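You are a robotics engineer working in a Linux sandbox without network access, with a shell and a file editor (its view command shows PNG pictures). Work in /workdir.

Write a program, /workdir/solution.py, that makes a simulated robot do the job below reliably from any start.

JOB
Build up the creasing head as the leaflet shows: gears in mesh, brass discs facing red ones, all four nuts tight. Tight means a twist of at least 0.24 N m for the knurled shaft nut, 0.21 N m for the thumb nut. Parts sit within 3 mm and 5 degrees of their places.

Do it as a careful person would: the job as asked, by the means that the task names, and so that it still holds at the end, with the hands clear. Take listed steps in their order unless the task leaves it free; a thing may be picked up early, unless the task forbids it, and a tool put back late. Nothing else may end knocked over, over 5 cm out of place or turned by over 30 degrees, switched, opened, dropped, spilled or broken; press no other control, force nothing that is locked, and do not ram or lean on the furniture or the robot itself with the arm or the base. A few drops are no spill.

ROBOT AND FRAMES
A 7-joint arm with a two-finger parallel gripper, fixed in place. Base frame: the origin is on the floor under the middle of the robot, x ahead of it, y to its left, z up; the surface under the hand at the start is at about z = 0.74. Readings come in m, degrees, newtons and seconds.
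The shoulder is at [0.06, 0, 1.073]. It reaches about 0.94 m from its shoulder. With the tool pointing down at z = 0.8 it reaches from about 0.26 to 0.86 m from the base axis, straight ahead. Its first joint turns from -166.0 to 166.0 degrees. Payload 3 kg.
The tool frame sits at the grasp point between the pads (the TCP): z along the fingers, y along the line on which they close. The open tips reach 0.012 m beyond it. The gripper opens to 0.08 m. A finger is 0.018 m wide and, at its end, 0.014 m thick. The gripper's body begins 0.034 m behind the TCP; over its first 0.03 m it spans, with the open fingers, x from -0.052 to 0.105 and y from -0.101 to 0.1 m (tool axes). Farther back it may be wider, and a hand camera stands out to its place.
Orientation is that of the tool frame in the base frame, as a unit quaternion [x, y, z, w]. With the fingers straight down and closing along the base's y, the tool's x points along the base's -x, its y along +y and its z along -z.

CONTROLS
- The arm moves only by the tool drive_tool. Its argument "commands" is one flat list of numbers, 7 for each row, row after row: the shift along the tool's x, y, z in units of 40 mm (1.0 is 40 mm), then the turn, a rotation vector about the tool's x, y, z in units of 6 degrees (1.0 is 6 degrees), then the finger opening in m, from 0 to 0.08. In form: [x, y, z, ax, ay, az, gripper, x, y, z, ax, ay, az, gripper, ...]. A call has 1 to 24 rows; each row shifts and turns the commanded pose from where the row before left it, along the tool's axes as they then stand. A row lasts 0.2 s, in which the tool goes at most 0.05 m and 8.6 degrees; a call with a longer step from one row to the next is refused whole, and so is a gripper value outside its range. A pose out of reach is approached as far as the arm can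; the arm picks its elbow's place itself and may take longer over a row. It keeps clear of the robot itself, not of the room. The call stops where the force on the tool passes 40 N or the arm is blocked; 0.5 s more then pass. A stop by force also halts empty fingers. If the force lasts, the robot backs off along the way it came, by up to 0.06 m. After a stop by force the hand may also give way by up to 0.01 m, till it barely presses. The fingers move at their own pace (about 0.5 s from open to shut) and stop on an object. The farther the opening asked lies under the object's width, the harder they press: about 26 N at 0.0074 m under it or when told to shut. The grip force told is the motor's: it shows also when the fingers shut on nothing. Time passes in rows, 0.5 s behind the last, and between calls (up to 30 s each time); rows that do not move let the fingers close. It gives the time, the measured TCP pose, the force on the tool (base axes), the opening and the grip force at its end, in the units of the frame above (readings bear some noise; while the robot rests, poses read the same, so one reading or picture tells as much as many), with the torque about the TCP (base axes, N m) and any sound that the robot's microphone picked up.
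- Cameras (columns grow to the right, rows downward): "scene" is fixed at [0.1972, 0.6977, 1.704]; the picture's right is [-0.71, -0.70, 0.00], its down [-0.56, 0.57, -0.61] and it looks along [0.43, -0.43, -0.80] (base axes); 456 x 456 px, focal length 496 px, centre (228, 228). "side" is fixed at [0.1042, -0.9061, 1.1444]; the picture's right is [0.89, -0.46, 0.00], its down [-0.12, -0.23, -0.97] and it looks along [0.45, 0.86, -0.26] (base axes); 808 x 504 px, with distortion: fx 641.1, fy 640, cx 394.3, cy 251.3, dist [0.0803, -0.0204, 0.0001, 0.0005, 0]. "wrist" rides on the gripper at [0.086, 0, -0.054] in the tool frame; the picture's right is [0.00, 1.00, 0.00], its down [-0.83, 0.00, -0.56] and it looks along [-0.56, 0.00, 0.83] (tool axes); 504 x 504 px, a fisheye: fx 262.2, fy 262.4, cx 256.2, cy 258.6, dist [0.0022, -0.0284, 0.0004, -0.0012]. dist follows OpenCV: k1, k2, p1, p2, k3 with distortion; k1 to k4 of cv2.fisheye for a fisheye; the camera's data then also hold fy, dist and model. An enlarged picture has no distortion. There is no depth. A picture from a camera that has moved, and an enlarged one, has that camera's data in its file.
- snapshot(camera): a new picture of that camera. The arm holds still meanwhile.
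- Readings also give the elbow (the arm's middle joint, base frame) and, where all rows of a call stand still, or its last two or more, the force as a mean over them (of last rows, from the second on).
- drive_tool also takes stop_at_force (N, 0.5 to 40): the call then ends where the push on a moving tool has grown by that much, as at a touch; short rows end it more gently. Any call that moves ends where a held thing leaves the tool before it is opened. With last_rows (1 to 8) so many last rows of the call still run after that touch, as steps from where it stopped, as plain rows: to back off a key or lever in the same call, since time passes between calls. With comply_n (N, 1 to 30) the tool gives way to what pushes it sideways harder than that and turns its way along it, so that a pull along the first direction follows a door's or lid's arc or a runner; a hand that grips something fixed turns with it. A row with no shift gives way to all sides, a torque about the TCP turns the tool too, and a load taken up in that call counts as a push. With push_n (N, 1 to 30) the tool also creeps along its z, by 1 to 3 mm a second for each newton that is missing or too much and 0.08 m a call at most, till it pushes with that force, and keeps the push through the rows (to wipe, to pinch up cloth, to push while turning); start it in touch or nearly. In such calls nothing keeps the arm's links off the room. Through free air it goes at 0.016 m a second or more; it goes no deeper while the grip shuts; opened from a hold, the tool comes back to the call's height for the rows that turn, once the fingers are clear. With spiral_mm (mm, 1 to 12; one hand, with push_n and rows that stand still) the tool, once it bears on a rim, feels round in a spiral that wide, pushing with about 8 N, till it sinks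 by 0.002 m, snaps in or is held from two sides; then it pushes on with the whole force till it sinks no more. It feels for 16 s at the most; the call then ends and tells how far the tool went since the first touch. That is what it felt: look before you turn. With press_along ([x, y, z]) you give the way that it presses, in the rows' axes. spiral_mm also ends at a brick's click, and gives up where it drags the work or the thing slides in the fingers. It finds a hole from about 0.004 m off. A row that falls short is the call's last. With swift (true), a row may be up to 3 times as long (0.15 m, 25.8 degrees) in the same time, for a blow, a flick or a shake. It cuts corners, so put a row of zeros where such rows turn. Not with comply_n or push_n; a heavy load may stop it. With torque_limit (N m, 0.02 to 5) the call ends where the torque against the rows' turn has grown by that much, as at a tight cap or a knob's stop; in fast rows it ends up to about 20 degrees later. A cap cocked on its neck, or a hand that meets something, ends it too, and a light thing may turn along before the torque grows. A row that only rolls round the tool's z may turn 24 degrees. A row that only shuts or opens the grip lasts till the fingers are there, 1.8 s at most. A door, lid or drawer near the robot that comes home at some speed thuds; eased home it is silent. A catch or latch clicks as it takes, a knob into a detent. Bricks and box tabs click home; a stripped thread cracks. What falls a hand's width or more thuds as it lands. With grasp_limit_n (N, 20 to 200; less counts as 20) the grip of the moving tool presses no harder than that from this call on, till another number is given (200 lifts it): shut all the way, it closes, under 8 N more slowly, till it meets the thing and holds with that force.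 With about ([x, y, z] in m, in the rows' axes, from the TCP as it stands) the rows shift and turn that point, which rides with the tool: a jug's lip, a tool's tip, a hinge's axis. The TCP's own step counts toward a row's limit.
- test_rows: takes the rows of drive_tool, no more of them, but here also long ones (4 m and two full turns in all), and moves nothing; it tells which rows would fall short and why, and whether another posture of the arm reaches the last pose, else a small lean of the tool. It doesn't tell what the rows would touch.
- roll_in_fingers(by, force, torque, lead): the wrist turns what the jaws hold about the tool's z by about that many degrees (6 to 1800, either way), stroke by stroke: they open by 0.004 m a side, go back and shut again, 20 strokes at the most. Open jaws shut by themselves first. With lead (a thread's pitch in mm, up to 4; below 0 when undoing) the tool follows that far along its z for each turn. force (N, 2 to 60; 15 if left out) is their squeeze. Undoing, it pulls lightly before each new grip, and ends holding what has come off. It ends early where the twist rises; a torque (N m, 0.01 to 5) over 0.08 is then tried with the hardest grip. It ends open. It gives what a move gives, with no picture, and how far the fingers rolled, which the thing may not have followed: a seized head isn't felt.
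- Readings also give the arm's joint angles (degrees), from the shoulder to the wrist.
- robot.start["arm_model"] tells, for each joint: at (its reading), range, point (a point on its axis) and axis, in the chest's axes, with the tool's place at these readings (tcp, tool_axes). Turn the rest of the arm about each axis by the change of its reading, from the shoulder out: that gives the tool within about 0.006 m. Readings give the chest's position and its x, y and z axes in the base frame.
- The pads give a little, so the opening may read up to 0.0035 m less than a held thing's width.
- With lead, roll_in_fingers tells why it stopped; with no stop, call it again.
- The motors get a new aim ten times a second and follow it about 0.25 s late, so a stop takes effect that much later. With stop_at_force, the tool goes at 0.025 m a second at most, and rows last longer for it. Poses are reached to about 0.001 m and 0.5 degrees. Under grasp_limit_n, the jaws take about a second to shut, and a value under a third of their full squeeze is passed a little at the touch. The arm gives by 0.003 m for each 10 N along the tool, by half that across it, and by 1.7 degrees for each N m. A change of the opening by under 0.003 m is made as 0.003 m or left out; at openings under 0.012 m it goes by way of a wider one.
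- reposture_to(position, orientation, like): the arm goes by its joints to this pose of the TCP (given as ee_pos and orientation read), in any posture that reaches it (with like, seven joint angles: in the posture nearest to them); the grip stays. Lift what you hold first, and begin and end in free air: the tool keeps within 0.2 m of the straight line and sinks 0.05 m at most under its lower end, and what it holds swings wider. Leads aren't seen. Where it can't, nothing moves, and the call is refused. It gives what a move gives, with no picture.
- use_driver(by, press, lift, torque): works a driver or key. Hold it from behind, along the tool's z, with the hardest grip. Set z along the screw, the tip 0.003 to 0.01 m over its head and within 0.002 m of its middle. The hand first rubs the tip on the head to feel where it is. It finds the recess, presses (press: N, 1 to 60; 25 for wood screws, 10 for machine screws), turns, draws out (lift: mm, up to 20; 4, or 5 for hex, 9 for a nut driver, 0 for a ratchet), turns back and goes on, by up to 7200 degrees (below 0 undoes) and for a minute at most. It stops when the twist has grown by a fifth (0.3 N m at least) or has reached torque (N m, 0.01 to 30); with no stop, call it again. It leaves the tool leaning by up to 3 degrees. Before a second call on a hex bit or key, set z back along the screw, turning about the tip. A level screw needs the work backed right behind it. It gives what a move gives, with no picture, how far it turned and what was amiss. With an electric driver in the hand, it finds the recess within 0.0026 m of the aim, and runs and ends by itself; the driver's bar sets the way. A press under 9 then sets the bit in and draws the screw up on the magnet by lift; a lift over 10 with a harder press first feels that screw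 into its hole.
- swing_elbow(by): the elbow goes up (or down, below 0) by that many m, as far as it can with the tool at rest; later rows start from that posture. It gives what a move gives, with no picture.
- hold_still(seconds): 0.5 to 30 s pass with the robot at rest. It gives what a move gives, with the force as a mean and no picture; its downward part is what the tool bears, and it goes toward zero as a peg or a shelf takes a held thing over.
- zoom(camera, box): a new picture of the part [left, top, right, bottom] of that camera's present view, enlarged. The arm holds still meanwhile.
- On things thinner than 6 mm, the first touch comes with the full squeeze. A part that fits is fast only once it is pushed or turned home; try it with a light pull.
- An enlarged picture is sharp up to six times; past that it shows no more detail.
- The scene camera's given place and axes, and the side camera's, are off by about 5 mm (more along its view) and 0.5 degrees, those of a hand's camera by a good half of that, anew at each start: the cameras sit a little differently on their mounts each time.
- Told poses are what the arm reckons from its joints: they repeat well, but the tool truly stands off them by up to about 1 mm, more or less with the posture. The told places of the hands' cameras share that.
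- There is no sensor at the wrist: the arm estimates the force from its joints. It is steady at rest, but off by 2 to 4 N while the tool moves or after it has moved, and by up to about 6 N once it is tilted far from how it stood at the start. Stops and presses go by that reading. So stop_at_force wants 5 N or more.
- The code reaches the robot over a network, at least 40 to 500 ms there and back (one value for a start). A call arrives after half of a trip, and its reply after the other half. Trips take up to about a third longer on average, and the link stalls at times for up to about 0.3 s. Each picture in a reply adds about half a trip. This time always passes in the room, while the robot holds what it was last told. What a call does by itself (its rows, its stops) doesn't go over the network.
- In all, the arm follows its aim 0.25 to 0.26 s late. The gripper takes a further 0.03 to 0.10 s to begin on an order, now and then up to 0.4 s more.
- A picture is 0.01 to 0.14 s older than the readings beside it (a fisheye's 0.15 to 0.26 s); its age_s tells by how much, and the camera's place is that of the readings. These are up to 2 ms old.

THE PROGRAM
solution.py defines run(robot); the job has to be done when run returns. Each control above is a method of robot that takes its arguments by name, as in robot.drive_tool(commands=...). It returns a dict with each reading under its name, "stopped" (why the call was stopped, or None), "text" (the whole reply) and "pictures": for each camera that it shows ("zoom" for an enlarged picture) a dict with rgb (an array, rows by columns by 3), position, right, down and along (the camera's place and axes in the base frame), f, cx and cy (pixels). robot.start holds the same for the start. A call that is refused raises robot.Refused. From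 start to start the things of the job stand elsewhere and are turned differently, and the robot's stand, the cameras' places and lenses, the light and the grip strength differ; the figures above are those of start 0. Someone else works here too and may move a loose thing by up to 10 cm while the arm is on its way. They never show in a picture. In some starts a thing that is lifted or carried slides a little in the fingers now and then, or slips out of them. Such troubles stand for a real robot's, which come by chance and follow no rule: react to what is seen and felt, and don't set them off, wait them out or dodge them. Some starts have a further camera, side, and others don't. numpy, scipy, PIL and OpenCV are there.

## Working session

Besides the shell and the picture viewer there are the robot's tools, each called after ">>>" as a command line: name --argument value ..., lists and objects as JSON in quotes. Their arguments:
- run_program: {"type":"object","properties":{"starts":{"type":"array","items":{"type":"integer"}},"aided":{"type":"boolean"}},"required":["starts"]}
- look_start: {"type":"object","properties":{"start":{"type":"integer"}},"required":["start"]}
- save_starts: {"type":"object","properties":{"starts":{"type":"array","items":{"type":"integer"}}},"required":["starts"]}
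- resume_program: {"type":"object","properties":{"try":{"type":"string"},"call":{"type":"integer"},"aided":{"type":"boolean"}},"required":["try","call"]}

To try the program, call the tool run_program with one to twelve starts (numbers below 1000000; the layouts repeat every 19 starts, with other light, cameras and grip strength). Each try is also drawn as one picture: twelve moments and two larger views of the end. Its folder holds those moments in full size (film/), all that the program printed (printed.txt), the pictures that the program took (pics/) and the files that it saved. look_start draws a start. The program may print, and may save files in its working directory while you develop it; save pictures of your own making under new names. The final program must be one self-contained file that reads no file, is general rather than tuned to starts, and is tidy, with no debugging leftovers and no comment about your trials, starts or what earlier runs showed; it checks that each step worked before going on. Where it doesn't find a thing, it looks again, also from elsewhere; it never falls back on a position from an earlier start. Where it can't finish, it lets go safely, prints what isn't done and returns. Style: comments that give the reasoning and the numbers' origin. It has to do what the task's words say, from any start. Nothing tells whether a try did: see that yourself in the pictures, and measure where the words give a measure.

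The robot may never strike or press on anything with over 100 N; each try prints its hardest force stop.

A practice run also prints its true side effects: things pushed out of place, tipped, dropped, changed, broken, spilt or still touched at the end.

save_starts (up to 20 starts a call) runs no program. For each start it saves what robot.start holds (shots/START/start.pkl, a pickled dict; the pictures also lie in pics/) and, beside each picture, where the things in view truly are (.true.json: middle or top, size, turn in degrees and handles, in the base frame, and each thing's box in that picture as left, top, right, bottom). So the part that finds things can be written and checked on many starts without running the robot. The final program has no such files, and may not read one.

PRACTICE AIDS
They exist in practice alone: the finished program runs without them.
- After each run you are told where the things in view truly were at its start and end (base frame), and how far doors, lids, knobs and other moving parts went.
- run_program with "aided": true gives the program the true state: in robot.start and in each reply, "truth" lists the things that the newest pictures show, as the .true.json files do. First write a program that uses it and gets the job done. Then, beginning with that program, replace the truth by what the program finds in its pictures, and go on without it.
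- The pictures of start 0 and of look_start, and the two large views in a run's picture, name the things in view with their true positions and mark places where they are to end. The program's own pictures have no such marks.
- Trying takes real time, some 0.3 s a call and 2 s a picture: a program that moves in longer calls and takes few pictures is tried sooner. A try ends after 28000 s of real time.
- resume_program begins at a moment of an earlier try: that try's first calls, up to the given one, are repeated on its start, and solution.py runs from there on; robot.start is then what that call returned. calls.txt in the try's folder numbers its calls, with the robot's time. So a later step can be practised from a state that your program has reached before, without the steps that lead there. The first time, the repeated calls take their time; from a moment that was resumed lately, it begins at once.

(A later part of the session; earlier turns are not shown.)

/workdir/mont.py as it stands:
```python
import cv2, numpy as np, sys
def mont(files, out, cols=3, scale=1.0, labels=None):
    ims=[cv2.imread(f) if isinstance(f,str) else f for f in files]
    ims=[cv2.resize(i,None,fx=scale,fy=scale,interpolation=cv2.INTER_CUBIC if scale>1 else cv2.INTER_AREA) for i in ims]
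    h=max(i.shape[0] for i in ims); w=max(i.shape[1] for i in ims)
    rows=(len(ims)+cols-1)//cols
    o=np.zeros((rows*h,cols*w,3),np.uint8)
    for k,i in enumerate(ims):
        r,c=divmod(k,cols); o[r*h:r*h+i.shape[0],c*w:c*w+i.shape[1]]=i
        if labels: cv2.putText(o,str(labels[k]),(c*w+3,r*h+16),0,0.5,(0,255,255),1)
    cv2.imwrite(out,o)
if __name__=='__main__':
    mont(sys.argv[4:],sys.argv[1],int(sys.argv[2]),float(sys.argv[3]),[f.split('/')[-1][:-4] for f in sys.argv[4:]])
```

>>> run_program --starts '[163,167,168,169,170,171,172,173,174,175,176,177]' --aided false

```text
start 163: the program ran to its end; ended at 1551 s after 941 calls; force stops 0; side effects: none; picture: runs/048_start163/film.png
truly, at the start (base frame, m): drive gear middle [0.539, 0.107, 0.746], turned 174.0 degrees; short blue spacer middle [0.766, -0.5, 0.746], turned -10.0 degrees; brass creasing disc middle [0.777, 0.399, 0.747], turned 28.0 degrees; long yellow spacer middle [0.652, -0.205, 0.754], turned 126.0 degrees; brass creasing disc middle [0.755, 0.268, 0.747], turned -87.0 degrees; medium green spacer middle [0.577, -0.354, 0.75], turned 87.0 degrees; brass creasing disc middle [0.621, 0.381, 0.747], turned -152.0 degrees; drive gear middle [0.423, -0.019, 0.746], turned -121.0 degrees; short blue spacer middle [0.69, -0.456, 0.746], turned -31.0 degrees; red grooved disc middle [0.783, -0.015, 0.747], turned -127.0 degrees; long yellow spacer middle [0.584, -0.001, 0.754], turned 151.0 degrees; red grooved disc middle [0.767, -0.121, 0.747], turned -18.0 degrees; medium green spacer middle [0.785, 0.122, 0.75], turned 145.0 degrees; red grooved disc middle [0.421, -0.392, 0.747], turned 165.0 degrees; bridge bar middle [0.517, -0.156, 0.746],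 turned 94.0 degrees; knurled shaft nut middle [0.444, -0.223, 0.747], turned 147.0 degrees
truly, at the end (base frame, m): drive gear middle [0.66, -0.025, 0.766], turned 175.0 degrees; short blue spacer middle [0.66, -0.025, 0.778], turned -2.0 degrees; brass creasing disc middle [0.66, -0.025, 0.867], turned 3.0 degrees; long yellow spacer middle [0.66, -0.025, 0.812], turned 146.0 degrees; brass creasing disc middle [0.66, -0.025, 0.791], turned -103.0 degrees; medium green spacer middle [0.66, -0.025, 0.85], turned 89.0 degrees; brass creasing disc middle [0.66, -0.025, 0.833], turned -159.0 degrees; drive gear middle [0.66, -0.075, 0.766], turned -132.0 degrees; short blue spacer middle [0.66, -0.075, 0.778], turned -28.0 degrees; red grooved disc middle [0.66, -0.075, 0.833], turned -29.0 degrees; long yellow spacer middle [0.66, -0.075, 0.812], turned -137.0 degrees; red grooved disc middle [0.66, -0.075, 0.867], turned -28.0 degrees; medium green spacer middle [0.66, -0.075, 0.85], turned 171.0 degrees; red grooved disc middle [0.66, -0.075, 0.791], turned 161.0 degrees; bridge bar middle [0.66, -0.05, 0.905], turned 90.0 degrees; knurled shaft nut middle [0.66, -0.075, 0.881], turned 158.0 degrees
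Trying again: the drive gear slipped out of the fingers.
Trying again: the brass disc slipped out of the fingers.
Trying again: the brass disc slipped out of the fingers.
Trying again: the red disc slipped out of the fingers.
The creasing head is built up, and its four nuts are tight.

start 167: the program ran to its end; ended at 1355 s after 912 calls; force stops 0; side effects: none; picture: runs/048_start167/film.png
truly, at the start (base frame, m): drive gear middle [0.672, 0.377, 0.746], turned 104.0 degrees; short blue spacer middle [0.55, -0.161, 0.746], turned -67.0 degrees; brass creasing disc middle [0.67, 0.219, 0.747], turned 115.0 degrees; long yellow spacer middle [0.652, -0.176, 0.754], turned 13.0 degrees; brass creasing disc middle [0.577, 0.357, 0.747], turned -157.0 degrees; medium green spacer middle [0.786, -0.175, 0.75], turned 141.0 degrees; brass creasing disc middle [0.612, 0.461, 0.747], turned -88.0 degrees; drive gear middle [0.368, 0.222, 0.746], turned -124.0 degrees; short blue spacer middle [0.737, 0.124, 0.746], turned -164.0 degrees; red grooved disc middle [0.743, 0.06, 0.747], turned 99.0 degrees; long yellow spacer middle [0.446, -0.047, 0.754], turned -44.0 degrees; red grooved disc middle [0.808, -0.085, 0.747], turned 28.0 degrees; medium green spacer middle [0.77, 0.456, 0.75], turned -23.0 degrees; red grooved disc middle [0.415, -0.172, 0.747], turned 73.0 degrees; bridge bar middle [0.545, 0.089, 0.746], turned -85.0 degrees; knurled shaft nut middle [0.77, -0.261, 0.747], turned 53.0 degrees
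truly, at the end (base frame, m): drive gear middle [0.66, 0.075, 0.766], turned 102.0 degrees; short blue spacer middle [0.66, 0.025, 0.778], turned -57.0 degrees; brass creasing disc middle [0.66, 0.075, 0.791], turned 92.0 degrees; long yellow spacer middle [0.66, 0.074, 0.812], turned 21.0 degrees; brass creasing disc middle [0.66, 0.075, 0.833], turned -167.0 degrees; medium green spacer middle [0.66, 0.025, 0.85], turned 135.0 degrees; brass creasing disc middle [0.66, 0.075, 0.867], turned -93.0 degrees; drive gear middle [0.66, 0.025, 0.766], turned -146.0 degrees; short blue spacer middle [0.66, 0.075, 0.778], turned -165.0 degrees; red grooved disc middle [0.66, 0.025, 0.867], turned 94.0 degrees; long yellow spacer middle [0.66, 0.025, 0.812], turned -36.0 degrees; red grooved disc middle [0.66, 0.025, 0.833], turned 29.0 degrees; medium green spacer middle [0.66, 0.074, 0.85], turned 4.0 degrees; red grooved disc middle [0.66, 0.025, 0.791], turned 47.0 degrees; bridge bar middle [0.66, 0.05, 0.905], turned -90.0 degrees; knurled shaft nut middle [0.66, 0.075, 0.881], turned 82.0 degrees
Trying again: the fingers did not get round the short blue spacer.
Trying again: the fingers did not get round the short blue spacer.
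The creasing head is built up, and its four nuts are tight.

start 168: the program ran to its end; ended at 1578 s after 958 calls; force stops 0; side effects: none; picture: runs/048_start168/film.png
truly, at the start (base frame, m): drive gear middle [0.551, 0.502, 0.746], turned -93.0 degrees; short blue spacer middle [0.449, -0.132, 0.746], turned 130.0 degrees; brass creasing disc middle [0.524, 0.304, 0.747], turned -93.0 degrees; long yellow spacer middle [0.54, -0.017, 0.754], turned 103.0 degrees; brass creasing disc middle [0.739, 0.187, 0.747], turned -6.0 degrees; medium green spacer middle [0.515, -0.291, 0.75], turned 57.0 degrees; brass creasing disc middle [0.417, 0.46, 0.747], turned 58.0 degrees; drive gear middle [0.665, 0.321, 0.746], turned -50.0 degrees; short blue spacer middle [0.681, -0.141, 0.746], turned 5.0 degrees; red grooved disc middle [0.628, -0.218, 0.747], turned 174.0 degrees; long yellow spacer middle [0.732, 0.062, 0.754], turned -17.0 degrees; red grooved disc middle [0.696, -0.064, 0.747], turned 50.0 degrees; medium green spacer middle [0.719, 0.41, 0.75], turned -8.0 degrees; red grooved disc middle [0.559, -0.084, 0.747], turned 26.0 degrees; bridge bar middle [0.437, 0.096, 0.746], turned 167.0 degrees; knurled shaft nut middle [0.757, -0.216, 0.747], turned -21.0 degrees
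truly, at the end (base frame, m): drive gear middle [0.66, 0.175, 0.766], turned -90.0 degrees; short blue spacer middle [0.66, 0.125, 0.778], turned 146.0 degrees; brass creasing disc middle [0.66, 0.175, 0.833], turned -104.0 degrees; long yellow spacer middle [0.66, 0.125, 0.812], turned 84.0 degrees; brass creasing disc middle [0.66, 0.175, 0.791], turned -8.0 degrees; medium green spacer middle [0.66, 0.175, 0.85], turned 46.0 degrees; brass creasing disc middle [0.66, 0.175, 0.867], turned 52.0 degrees; drive gear middle [0.66, 0.124, 0.766], turned -65.0 degrees; short blue spacer middle [0.66, 0.175, 0.778], turned 11.0 degrees; red grooved disc middle [0.66, 0.124, 0.833], turned 166.0 degrees; long yellow spacer middle [0.66, 0.175, 0.812], turned -169.0 degrees; red grooved disc middle [0.66, 0.125, 0.867], turned 38.0 degrees; medium green spacer middle [0.66, 0.125, 0.85], turned -19.0 degrees; red grooved disc middle [0.66, 0.125, 0.791], turned 21.0 degrees; bridge bar middle [0.66, 0.15, 0.905], turned -90.0 degrees; knurled shaft nut middle [0.66, 0.125, 0.881], turned 8.0 degrees
Trying again: the drive gear slipped out of the fingers.
Trying again: the red disc is no longer where it was seen.
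Trying again: the long yellow spacer slipped out of the fingers.
Trying again: the shaft nut slipped out of the fingers.
Trying again: the shaft nut slipped out of the fingers.
The creasing head is built up, and its four nuts are tight.

start 169: the program ran to its end; ended at 1597 s after 1016 calls; force stops 0; side effects: none; picture: runs/048_start169/film.png
truly, at the start (base frame, m): drive gear middle [0.628, 0.231, 0.746], turned 79.0 degrees; short blue spacer middle [0.79, -0.388, 0.746], turned -149.0 degrees; brass creasing disc middle [0.478, 0.046, 0.747], turned 53.0 degrees; long yellow spacer middle [0.595, -0.32, 0.754], turned 15.0 degrees; brass creasing disc middle [0.538, 0.3, 0.747], turned 35.0 degrees; medium green spacer middle [0.893, -0.225, 0.75], turned 119.0 degrees; brass creasing disc middle [0.576, 0.1, 0.747], turned 136.0 degrees; drive gear middle [0.67, 0.107, 0.746], turned -82.0 degrees; short blue spacer middle [0.494, -0.232, 0.746], turned 90.0 degrees; red grooved disc middle [0.722, -0.505, 0.747], turned 86.0 degrees; long yellow spacer middle [0.743, 0.22, 0.754], turned 159.0 degrees; red grooved disc middle [0.638, -0.461, 0.747], turned 138.0 degrees; medium green spacer middle [0.629, 0.296, 0.75], turned -166.0 degrees; red grooved disc middle [0.705, -0.292, 0.747], turned -133.0 degrees; bridge bar middle [0.572, -0.075, 0.746], turned 85.0 degrees; knurled shaft nut middle [0.645, -0.378, 0.747], turned 174.0 degrees
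truly, at the end (base frame, m): drive gear middle [0.66, -0.125, 0.766], turned 86.0 degrees; short blue spacer middle [0.66, -0.125, 0.778], turned -151.0 degrees; brass creasing disc middle [0.66, -0.125, 0.791], turned 54.0 degrees; long yellow spacer middle [0.66, -0.175, 0.812], turned 7.0 degrees; brass creasing disc middle [0.66, -0.125, 0.867], turned 59.0 degrees; medium green spacer middle [0.66, -0.125, 0.85], turned 100.0 degrees; brass creasing disc middle [0.66, -0.125, 0.833], turned 132.0 degrees; drive gear middle [0.66, -0.175, 0.766], turned -79.0 degrees; short blue spacer middle [0.66, -0.175, 0.778], turned 76.0 degrees; red grooved disc middle [0.66, -0.175, 0.867], turned 77.0 degrees; long yellow spacer middle [0.66, -0.125, 0.812], turned 157.0 degrees; red grooved disc middle [0.66, -0.175, 0.791], turned 135.0 degrees; medium green spacer middle [0.66, -0.175, 0.85], turned -175.0 degrees; red grooved disc middle [0.66, -0.175, 0.833], turned -139.0 degrees; bridge bar middle [0.66, -0.149, 0.905], turned -90.0 degrees; knurled shaft nut middle [0.66, -0.175, 0.881], turned -175.0 degrees
Trying again: the drive gear is no longer where it was seen.
Trying again: the brass disc slipped out of the fingers.
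Trying again: the shaft nut slipped out of the fingers.
Trying again: the thumb nut slipped out of the fingers.
Trying again: the thread did not take the thumb nut, so it has been turned over.
The creasing head is built up, and its four nuts are tight.

start 170: the program ran to its end; ended at 2321 s after 1192 calls; force stops 0; side effects: none; picture: runs/048_start170/film.png
truly, at the start (base frame, m): drive gear middle [0.326, -0.273, 0.746], turned 130.0 degrees; short blue spacer middle [0.095, -0.81, 0.746], turned 128.0 degrees; brass creasing disc middle [0.429, -0.455, 0.747], turned -6.0 degrees; long yellow spacer middle [0.501, -0.639, 0.754], turned 40.0 degrees; brass creasing disc middle [0.816, -0.339, 0.747], turned -111.0 degrees; medium green spacer middle [0.168, -0.495, 0.75], turned 37.0 degrees; brass creasing disc middle [0.61, -0.428, 0.747], turned 47.0 degrees; drive gear middle [0.604, -0.273, 0.746], turned 84.0 degrees; short blue spacer middle [0.543, -0.587, 0.746], turned 85.0 degrees; red grooved disc middle [0.273, -0.676, 0.747], turned -90.0 degrees; long yellow spacer middle [0.565, -0.341, 0.754], turned 135.0 degrees; red grooved disc middle [0.159, -0.75, 0.747], turned -82.0 degrees; medium green spacer middle [0.578, -0.498, 0.75], turned -15.0 degrees; red grooved disc middle [0.079, -0.578, 0.747], turned -99.0 degrees; bridge bar middle [0.231, -0.468, 0.746], turned -48.0 degrees; knurled shaft nut middle [0.504, -0.711, 0.747], turned 63.0 degrees
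truly, at the end (base frame, m): drive gear middle [0.449, -0.555, 0.766], turned 125.0 degrees; short blue spacer middle [0.414, -0.591, 0.778], turned 115.0 degrees; brass creasing disc middle [0.449, -0.555, 0.791], turned 59.0 degrees; long yellow spacer middle [0.413, -0.59, 0.812], turned 12.0 degrees; brass creasing disc middle [0.449, -0.555, 0.867], turned -123.0 degrees; medium green spacer middle [0.449, -0.555, 0.85], turned 104.0 degrees; brass creasing disc middle [0.449, -0.555, 0.833], turned 44.0 degrees; drive gear middle [0.414, -0.59, 0.766], turned 81.0 degrees; short blue spacer middle [0.449, -0.555, 0.778], turned 77.0 degrees; red grooved disc middle [0.414, -0.59, 0.791], turned -86.0 degrees; long yellow spacer middle [0.449, -0.555, 0.812], turned 130.0 degrees; red grooved disc middle [0.414, -0.59, 0.833], turned -96.0 degrees; medium green spacer middle [0.414, -0.59, 0.85], turned -20.0 degrees; red grooved disc middle [0.414, -0.59, 0.867], turned -106.0 degrees; bridge bar middle [0.431, -0.573, 0.905], turned 45.0 degrees; knurled shaft nut middle [0.414, -0.59, 0.881], turned 90.0 degrees
Trying again: the shaft nut slipped out of the fingers.
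Trying again: the long yellow spacer slipped out of the fingers.
Trying again: the red disc slipped out of the fingers.
Trying again: the medium green spacer slipped out of the fingers.
Trying again: the thumb nut slipped out of the fingers.
Trying again: there is no room to turn the thumb nut over.
Trying again: the thread did not take the thumb nut, so it has been turned over.
The creasing head is built up, and its four nuts are tight.

start 171: the program ran to its end; ended at 1490 s after 977 calls; force stops 0; side effects: none; picture: runs/048_start171/film.png
truly, at the start (base frame, m): drive gear middle [0.447, 0.356, 0.746], turned 47.0 degrees; short blue spacer middle [0.628, -0.256, 0.746], turned -30.0 degrees; brass creasing disc middle [0.493, 0.491, 0.747], turned -161.0 degrees; long yellow spacer middle [0.598, -0.153, 0.754], turned -48.0 degrees; brass creasing disc middle [0.633, 0.392, 0.747], turned -79.0 degrees; medium green spacer middle [0.56, -0.229, 0.75], turned -115.0 degrees; brass creasing disc middle [0.645, 0.288, 0.747], turned 107.0 degrees; drive gear middle [0.584, 0.173, 0.746], turned 38.0 degrees; short blue spacer middle [0.793, -0.018, 0.746], turned -140.0 degrees; red grooved disc middle [0.737, 0.089, 0.747], turned -109.0 degrees; long yellow spacer middle [0.685, -0.099, 0.754], turned 12.0 degrees; red grooved disc middle [0.873, 0.054, 0.747], turned -152.0 degrees; medium green spacer middle [0.734, 0.386, 0.75], turned -113.0 degrees; red grooved disc middle [0.843, -0.097, 0.747], turned 29.0 degrees; bridge bar middle [0.471, 0.045, 0.746], turned -4.0 degrees; knurled shaft nut middle [0.81, -0.331, 0.747], turned 18.0 degrees
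truly, at the end (base frame, m): drive gear middle [0.66, 0.075, 0.766], turned 40.0 degrees; short blue spacer middle [0.66, 0.025, 0.778], turned -58.0 degrees; brass creasing disc middle [0.66, 0.075, 0.867], turned -168.0 degrees; long yellow spacer middle [0.66, 0.025, 0.812], turned -62.0 degrees; brass creasing disc middle [0.66, 0.075, 0.833], turned -84.0 degrees; medium green spacer middle [0.66, 0.025, 0.85], turned -121.0 degrees; brass creasing disc middle [0.66, 0.075, 0.791], turned 110.0 degrees; drive gear middle [0.66, 0.025, 0.766], turned 21.0 degrees; short blue spacer middle [0.66, 0.075, 0.778], turned -127.0 degrees; red grooved disc middle [0.66, 0.025, 0.867], turned -117.0 degrees; long yellow spacer middle [0.66, 0.075, 0.812], turned 2.0 degrees; red grooved disc middle [0.66, 0.025, 0.833], turned -159.0 degrees; medium green spacer middle [0.66, 0.075, 0.85], turned -116.0 degrees; red grooved disc middle [0.66, 0.025, 0.791], turned 26.0 degrees; bridge bar middle [0.66, 0.049, 0.905], turned 90.0 degrees; knurled shaft nut middle [0.66, 0.075, 0.881], turned 44.0 degrees
The creasing head is built up, and its four nuts are tight.

start 172: the program ran to its end; ended at 1378 s after 953 calls; force stops 0; side effects: none; picture: runs/048_start172/film.png
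truly, at the start (base frame, m): drive gear middle [0.739, 0.246, 0.746], turned 169.0 degrees; short blue spacer middle [0.683, -0.176, 0.746], turned -97.0 degrees; brass creasing disc middle [0.784, 0.119, 0.747], turned -132.0 degrees; long yellow spacer middle [0.841, -0.031, 0.754], turned -84.0 degrees; brass creasing disc middle [0.575, 0.298, 0.747], turned -147.0 degrees; medium green spacer middle [0.809, 0.044, 0.75], turned 171.0 degrees; brass creasing disc middle [0.614, 0.128, 0.747], turned -146.0 degrees; drive gear middle [0.51, 0.154, 0.746], turned -99.0 degrees; short blue spacer middle [0.799, -0.19, 0.746], turned 101.0 degrees; red grooved disc middle [0.863, -0.226, 0.747], turned -85.0 degrees; long yellow spacer middle [0.543, 0.465, 0.754], turned -124.0 degrees; red grooved disc middle [0.459, -0.287, 0.747], turned -21.0 degrees; medium green spacer middle [0.741, 0.38, 0.75], turned 135.0 degrees; red grooved disc middle [0.571, -0.075, 0.747], turned 51.0 degrees; bridge bar middle [0.488, 0.036, 0.746], turned -173.0 degrees; knurled shaft nut middle [0.401, -0.133, 0.747], turned -40.0 degrees
truly, at the end (base frame, m): drive gear middle [0.71, 0.025, 0.766], turned -179.0 degrees; short blue spacer middle [0.71, -0.025, 0.778], turned -80.0 degrees; brass creasing disc middle [0.71, 0.025, 0.867], turned -136.0 degrees; long yellow spacer middle [0.71, -0.025, 0.812], turned -66.0 degrees; brass creasing disc middle [0.71, 0.025, 0.833], turned -146.0 degrees; medium green spacer middle [0.71, 0.025, 0.85], turned 168.0 degrees; brass creasing disc middle [0.71, 0.025, 0.791], turned -158.0 degrees; drive gear middle [0.71, -0.025, 0.766], turned -139.0 degrees; short blue spacer middle [0.71, 0.025, 0.778], turned 102.0 degrees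; red grooved disc middle [0.71, -0.025, 0.867], turned -92.0 degrees; long yellow spacer middle [0.71, 0.025, 0.812], turned -128.0 degrees; red grooved disc middle [0.71, -0.025, 0.833], turned -20.0 degrees; medium green spacer middle [0.71, -0.025, 0.85], turned 149.0 degrees; red grooved disc middle [0.71, -0.025, 0.791], turned 50.0 degrees; bridge bar middle [0.71, 0.001, 0.905], turned -90.0 degrees; knurled shaft nut middle [0.71, -0.025, 0.881], turned -21.0 degrees
The creasing head is built up, and its four nuts are tight.

start 173: the program ran to its end; ended at 1590 s after 917 calls; force stops 0; side effects: none; picture: runs/048_start173/film.png
truly, at the start (base frame, m): drive gear middle [0.453, 0.247, 0.746], turned -174.0 degrees; short blue spacer middle [0.82, -0.321, 0.746], turned 29.0 degrees; brass creasing disc middle [0.753, -0.176, 0.747], turned 118.0 degrees; long yellow spacer middle [0.582, -0.234, 0.754], turned 172.0 degrees; brass creasing disc middle [0.642, 0.121, 0.747], turned 115.0 degrees; medium green spacer middle [0.741, -0.533, 0.75], turned 77.0 degrees; brass creasing disc middle [0.385, 0.154, 0.747], turned -23.0 degrees; drive gear middle [0.502, -0.031, 0.746], turned 147.0 degrees; short blue spacer middle [0.456, -0.29, 0.746], turned -96.0 degrees; red grooved disc middle [0.551, -0.336, 0.747], turned -133.0 degrees; long yellow spacer middle [0.779, -0.009, 0.754], turned 36.0 degrees; red grooved disc middle [0.663, -0.509, 0.747], turned 125.0 degrees; medium green spacer middle [0.559, 0.134, 0.75], turned -85.0 degrees; red grooved disc middle [0.41, -0.629, 0.747], turned 157.0 degrees; bridge bar middle [0.442, -0.175, 0.746], turned -27.0 degrees; knurled shaft nut middle [0.846, -0.243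, 0.747], turned 174.0 degrees
truly, at the end (base frame, m): drive gear middle [0.66, -0.175, 0.766], turned -176.0 degrees; short blue spacer middle [0.66, -0.175, 0.778], turned 10.0 degrees; brass creasing disc middle [0.66, -0.175, 0.867], turned 106.0 degrees; long yellow spacer middle [0.66, -0.175, 0.812], turned 165.0 degrees; brass creasing disc middle [0.66, -0.175, 0.791], turned 93.0 degrees; medium green spacer middle [0.66, -0.175, 0.85], turned 72.0 degrees; brass creasing disc middle [0.66, -0.175, 0.833], turned -30.0 degrees; drive gear middle [0.66, -0.225, 0.766], turned 147.0 degrees; short blue spacer middle [0.66, -0.225, 0.778], turned -91.0 degrees; red grooved disc middle [0.66, -0.225, 0.791], turned -119.0 degrees; long yellow spacer middle [0.66, -0.225, 0.812], turned 6.0 degrees; red grooved disc middle [0.66, -0.225, 0.833], turned 125.0 degrees; medium green spacer middle [0.66, -0.225, 0.85], turned -88.0 degrees; red grooved disc middle [0.66, -0.225, 0.867], turned 148.0 degrees; bridge bar middle [0.661, -0.2, 0.905], turned 90.0 degrees; knurled shaft nut middle [0.66, -0.175, 0.881], turned -168.0 degrees
Trying again: the shaft nut is no longer where it was seen.
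The creasing head is built up, and its four nuts are tight.

start 174: the program ran to its end; ended at 1511 s after 911 calls; force stops 0; side effects: none; picture: runs/048_start174/film.png
truly, at the start (base frame, m): drive gear middle [0.538, 0.327, 0.746], turned -125.0 degrees; short blue spacer middle [0.867, -0.227, 0.746], turned 5.0 degrees; brass creasing disc middle [0.711, 0.327, 0.747], turned -129.0 degrees; long yellow spacer middle [0.594, -0.087, 0.754], turned 65.0 degrees; brass creasing disc middle [0.552, 0.226, 0.747], turned -8.0 degrees; medium green spacer middle [0.623, -0.303, 0.75], turned -132.0 degrees; brass creasing disc middle [0.502, 0.547, 0.747], turned 66.0 degrees; drive gear middle [0.545, 0.462, 0.746], turned 26.0 degrees; short blue spacer middle [0.551, 0.136, 0.746], turned 34.0 degrees; red grooved disc middle [0.56, 0.057, 0.747], turned -174.0 degrees; long yellow spacer middle [0.746, 0.072, 0.754], turned -163.0 degrees; red grooved disc middle [0.839, 0.078, 0.747], turned -73.0 degrees; medium green spacer middle [0.646, 0.596, 0.75], turned -78.0 degrees; red grooved disc middle [0.416, -0.116, 0.747], turned -6.0 degrees; bridge bar middle [0.451, 0.037, 0.746], turned 79.0 degrees; knurled shaft nut middle [0.657, -0.17, 0.747], turned 110.0 degrees
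truly, at the end (base frame, m): drive gear middle [0.66, 0.125, 0.766], turned -129.0 degrees; short blue spacer middle [0.66, 0.175, 0.778], turned -8.0 degrees; brass creasing disc middle [0.66, 0.175, 0.867], turned -142.0 degrees; long yellow spacer middle [0.66, 0.125, 0.812], turned 70.0 degrees; brass creasing disc middle [0.66, 0.175, 0.791], turned -29.0 degrees; medium green spacer middle [0.66, 0.125, 0.85], turned -144.0 degrees; brass creasing disc middle [0.66, 0.175, 0.833], turned 58.0 degrees; drive gear middle [0.66, 0.175, 0.766], turned 29.0 degrees; short blue spacer middle [0.66, 0.125, 0.778], turned 65.0 degrees; red grooved disc middle [0.66, 0.125, 0.791], turned -139.0 degrees; long yellow spacer middle [0.66, 0.175, 0.812], turned -173.0 degrees; red grooved disc middle [0.66, 0.125, 0.833], turned -76.0 degrees; medium green spacer middle [0.66, 0.175, 0.85], turned -96.0 degrees; red grooved disc middle [0.66, 0.125, 0.867], turned -13.0 degrees; bridge bar middle [0.66, 0.15, 0.905], turned 90.0 degrees; knurled shaft nut middle [0.66, 0.125, 0.881], turned 133.0 degrees
Trying again: the brass disc is no longer where it was seen.
The creasing head is built up, and its four nuts are tight.

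start 175: the program ran to its end; ended at 1423 s after 927 calls; force stops 0; side effects: none; picture: runs/048_start175/film.png
truly, at the start (base frame, m): drive gear middle [0.521, 0.319, 0.746], turned -94.0 degrees; short blue spacer middle [0.54, -0.305, 0.746], turned -95.0 degrees; brass creasing disc middle [0.64, 0.444, 0.747], turned 157.0 degrees; long yellow spacer middle [0.593, 0.055, 0.754], turned -169.0 degrees; brass creasing disc middle [0.722, 0.29, 0.747], turned 168.0 degrees; medium green spacer middle [0.387, -0.347, 0.75], turned 96.0 degrees; brass creasing disc middle [0.61, 0.322, 0.747], turned -121.0 degrees; drive gear middle [0.379, 0.326, 0.746], turned -79.0 degrees; short blue spacer middle [0.777, -0.069, 0.746], turned 10.0 degrees; red grooved disc middle [0.821, -0.247, 0.747], turned 96.0 degrees; long yellow spacer middle [0.751, 0.367, 0.754], turned 4.0 degrees; red grooved disc middle [0.398, -0.217, 0.747], turned 56.0 degrees; medium green spacer middle [0.712, 0.476, 0.75], turned -108.0 degrees; red grooved disc middle [0.687, -0.304, 0.747], turned -81.0 degrees; bridge bar middle [0.521, 0.064, 0.746], turned 97.0 degrees; knurled shaft nut middle [0.728, -0.003, 0.747], turned 171.0 degrees
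truly, at the end (base frame, m): drive gear middle [0.66, 0.025, 0.766], turned -100.0 degrees; short blue spacer middle [0.66, 0.025, 0.778], turned -114.0 degrees; brass creasing disc middle [0.66, 0.075, 0.867], turned 146.0 degrees; long yellow spacer middle [0.66, 0.075, 0.812], turned -177.0 degrees; brass creasing disc middle [0.66, 0.075, 0.833], turned 172.0 degrees; medium green spacer middle [0.66, 0.025, 0.85], turned 88.0 degrees; brass creasing disc middle [0.66, 0.075, 0.791], turned -131.0 degrees; drive gear middle [0.66, 0.075, 0.766], turned -74.0 degrees; short blue spacer middle [0.66, 0.075, 0.778], turned -6.0 degrees; red grooved disc middle [0.66, 0.025, 0.867], turned 86.0 degrees; long yellow spacer middle [0.66, 0.025, 0.812], turned 164.0 degrees; red grooved disc middle [0.66, 0.025, 0.791], turned 51.0 degrees; medium green spacer middle [0.66, 0.075, 0.85], turned -112.0 degrees; red grooved disc middle [0.66, 0.025, 0.833], turned -84.0 degrees; bridge bar middle [0.66, 0.05, 0.905], turned -90.0 degrees; knurled shaft nut middle [0.66, 0.075, 0.881], turned -173.0 degrees
Trying again: the long yellow spacer slipped out of the fingers.
The creasing head is built up, and its four nuts are tight.

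start 176: the program ran to its end; ended at 1774 s after 947 calls; force stops 0; side effects: none; picture: runs/048_start176/film.png
truly, at the start (base frame, m): drive gear middle [0.496, 0.221, 0.746], turned -43.0 degrees; short blue spacer middle [0.613, -0.272, 0.746], turned -51.0 degrees; brass creasing disc middle [0.729, 0.385, 0.747], turned 44.0 degrees; long yellow spacer middle [0.474, 0.133, 0.754], turned 111.0 degrees; brass creasing disc middle [0.621, 0.453, 0.747], turned 81.0 degrees; medium green spacer middle [0.498, 0.053, 0.75], turned 121.0 degrees; brass creasing disc middle [0.524, 0.507, 0.747], turned -155.0 degrees; drive gear middle [0.638, 0.26, 0.746], turned -83.0 degrees; short blue spacer middle [0.747, -0.034, 0.746], turned 87.0 degrees; red grooved disc middle [0.717, -0.271, 0.747], turned 138.0 degrees; long yellow spacer middle [0.797, 0.195, 0.754], turned -75.0 degrees; red grooved disc middle [0.557, -0.39, 0.747], turned 143.0 degrees; medium green spacer middle [0.715, 0.488, 0.75], turned -176.0 degrees; red grooved disc middle [0.659, -0.126, 0.747], turned 12.0 degrees; bridge bar middle [0.639, 0.093, 0.746], turned -93.0 degrees; knurled shaft nut middle [0.895, -0.208, 0.747], turned -88.0 degrees
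truly, at the end (base frame, m): drive gear middle [0.71, 0.075, 0.766], turned -61.0 degrees; short blue spacer middle [0.71, 0.075, 0.778], turned -53.0 degrees; brass creasing disc middle [0.71, 0.125, 0.791], turned 42.0 degrees; long yellow spacer middle [0.71, 0.075, 0.812], turned 107.0 degrees; brass creasing disc middle [0.71, 0.125, 0.833], turned 77.0 degrees; medium green spacer middle [0.71, 0.075, 0.85], turned 116.0 degrees; brass creasing disc middle [0.71, 0.125, 0.867], turned -162.0 degrees; drive gear middle [0.71, 0.125, 0.766], turned -75.0 degrees; short blue spacer middle [0.71, 0.125, 0.778], turned 91.0 degrees; red grooved disc middle [0.71, 0.075, 0.833], turned 137.0 degrees; long yellow spacer middle [0.71, 0.125, 0.812], turned -80.0 degrees; red grooved disc middle [0.71, 0.075, 0.867], turned 134.0 degrees; medium green spacer middle [0.71, 0.125, 0.85], turned 179.0 degrees; red grooved disc middle [0.71, 0.075, 0.791], turned 6.0 degrees; bridge bar middle [0.71, 0.1, 0.905], turned 90.0 degrees; knurled shaft nut middle [0.71, 0.125, 0.881], turned -118.0 degrees
Trying again: the fingers did not get round the short blue spacer.
The creasing head is built up, and its four nuts are tight.

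start 177: the program ran to its end; ended at 1702 s after 943 calls; force stops 0; side effects: none; picture: runs/048_start177/film.png
truly, at the start (base frame, m): drive gear middle [0.503, -0.004, 0.746], turned 13.0 degrees; short blue spacer middle [0.474, -0.124, 0.746], turned -159.0 degrees; brass creasing disc middle [0.673, 0.223, 0.747], turned 17.0 degrees; long yellow spacer middle [0.459, -0.335, 0.754], turned -140.0 degrees; brass creasing disc middle [0.641, 0.494, 0.747], turned 45.0 degrees; medium green spacer middle [0.857, -0.104, 0.75], turned 138.0 degrees; brass creasing disc middle [0.618, 0.35, 0.747], turned 84.0 degrees; drive gear middle [0.559, 0.184, 0.746], turned -102.0 degrees; short blue spacer middle [0.797, -0.1, 0.746], turned 118.0 degrees; red grooved disc middle [0.801, -0.028, 0.747], turned 91.0 degrees; long yellow spacer middle [0.815, 0.426, 0.754], turned -178.0 degrees; red grooved disc middle [0.705, -0.27, 0.747], turned 88.0 degrees; medium green spacer middle [0.777, 0.144, 0.75], turned -136.0 degrees; red grooved disc middle [0.594, -0.409, 0.747], turned -154.0 degrees; bridge bar middle [0.604, 0.024, 0.746], turned -81.0 degrees; knurled shaft nut middle [0.647, -0.175, 0.747], turned -38.0 degrees
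truly, at the end (base frame, m): drive gear middle [0.71, -0.025, 0.766], turned 73.0 degrees; short blue spacer middle [0.71, -0.025, 0.778], turned -164.0 degrees; brass creasing disc middle [0.71, 0.025, 0.791], turned 7.0 degrees; long yellow spacer middle [0.71, -0.025, 0.812], turned -139.0 degrees; brass creasing disc middle [0.71, 0.025, 0.867], turned 33.0 degrees; medium green spacer middle [0.71, -0.025, 0.85], turned 131.0 degrees; brass creasing disc middle [0.71, 0.025, 0.833], turned 75.0 degrees; drive gear middle [0.71, 0.025, 0.766], turned -102.0 degrees; short blue spacer middle [0.71, 0.025, 0.778], turned 121.0 degrees; red grooved disc middle [0.71, -0.025, 0.867], turned 81.0 degrees; long yellow spacer middle [0.71, 0.025, 0.812], turned -163.0 degrees; red grooved disc middle [0.71, -0.025, 0.791], turned 75.0 degrees; medium green spacer middle [0.71, 0.025, 0.85], turned -146.0 degrees; red grooved disc middle [0.71, -0.025, 0.833], turned -150.0 degrees; bridge bar middle [0.71, 0.0, 0.905], turned 90.0 degrees; knurled shaft nut middle [0.71, 0.025, 0.881], turned -12.0 degrees
Trying again: the drive gear slipped out of the fingers.
The creasing head is built up, and its four nuts are tight.
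```

```bash
cd /workdir; cat endpics.py; echo ------; cat endpics2.py; python3 endpics2.py 048 2>&1 | tail -30
```

```text
import sys,glob,re,cv2
from mont import mont
pre=sys.argv[1]; sel=sys.argv[2:]
fs=[];lb=[]
for d in sorted(glob.glob(f'runs/{pre}_start*')):
    n=d.split('start')[1]
    if sel and n not in sel: continue
    z=sorted(glob.glob(d+'/pics/*_zoom.png'),key=lambda f:int(re.search(r'/(\d+)_zoom',f)[1]))
    im=cv2.imread(z[-1]); fs.append(cv2.resize(im,(320,320))); lb.append(n)
mont(fs,'v/a.png',4,1.0,lb)
fs=[];lb=[]
for d in sorted(glob.glob(f'runs/{pre}_start*')):
    n=d.split('start')[1]
    if sel and n not in sel: continue
    im=cv2.imread(d+'/film.png')[760:940,850:1080]; fs.append(im); lb.append(n)
mont(fs,'v/b.png',4,1.5,lb)
------
import sys,glob,re,cv2,json,numpy as np
from mont import mont
import solution as S
pre=sys.argv[1]
out={k:[] for k in range(4)}; lb=[]
for d in sorted(glob.glob(f'runs/{pre}_start*')):
    n=d.split('start')[1]; lb.append(n)
    z=sorted(glob.glob(d+'/pics/*_zoom.png'),key=lambda f:int(re.search(r'/(\d+)_zoom',f)[1]))
    J=[json.load(open(f[:-3]+'json')) for f in z]
    def aim(j,h):
        p,a=np.array(j['position']),np.array(j['along']); return p+a*(h-p[2])/a[2]
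    # the last picture is of the thumb nut by the yellow label
    j=J[-1]; a=np.array(j['along']); 
    t2=aim(j,0.925)
    r=np.array(j['right'])*[1,1,0]; r/=np.linalg.norm(r)
    for k,(dy,h) in enumerate([(-S.POST_Y-S.SHAFT_Y,0.889),(-S.POST_Y+S.SHAFT_Y,0.889),(-2*S.POST_Y,0.925),(0,0.925)]):
        t=t2+r*dy
        c=[f for f,j in zip(z,J) if np.linalg.norm((aim(j,h)-t)[:2])<0.014]
        out[k].append(cv2.resize(cv2.imread(c[-1]),(210,210)) if c else np.zeros((210,210,3),np.uint8))
mont(out[0]+out[1]+out[2],'v/a.png',6,1.0,[f'{n} {w}' for w in ('shaft-','shaft+','thumb-') for n in lb])
```

View /workdir/v/a.png

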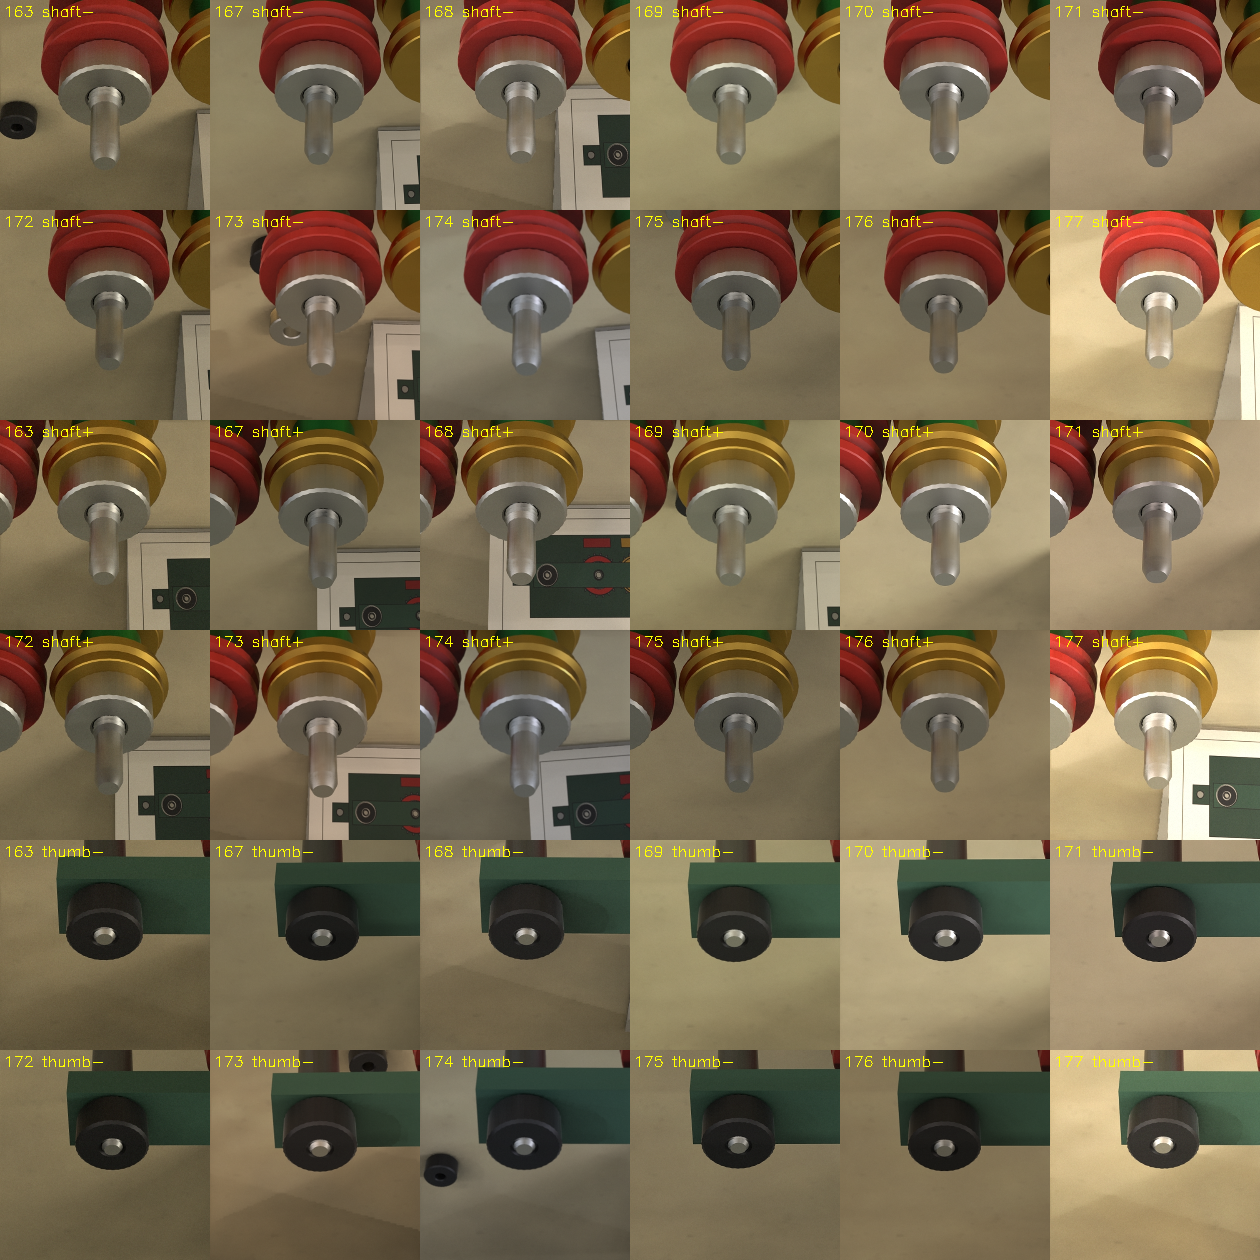

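```bash
cd /workdir; python3 endpics.py 048; grep -c "" runs/048_start167/calls.txt; head -5 runs/048_start167/calls.txt | cut -c1-200
```

```text
912
1 2.5 s drive_tool
2 2.9 s snapshot
3 4.7 s drive_tool
4 5.1 s snapshot
5 7.0 s drive_tool
```

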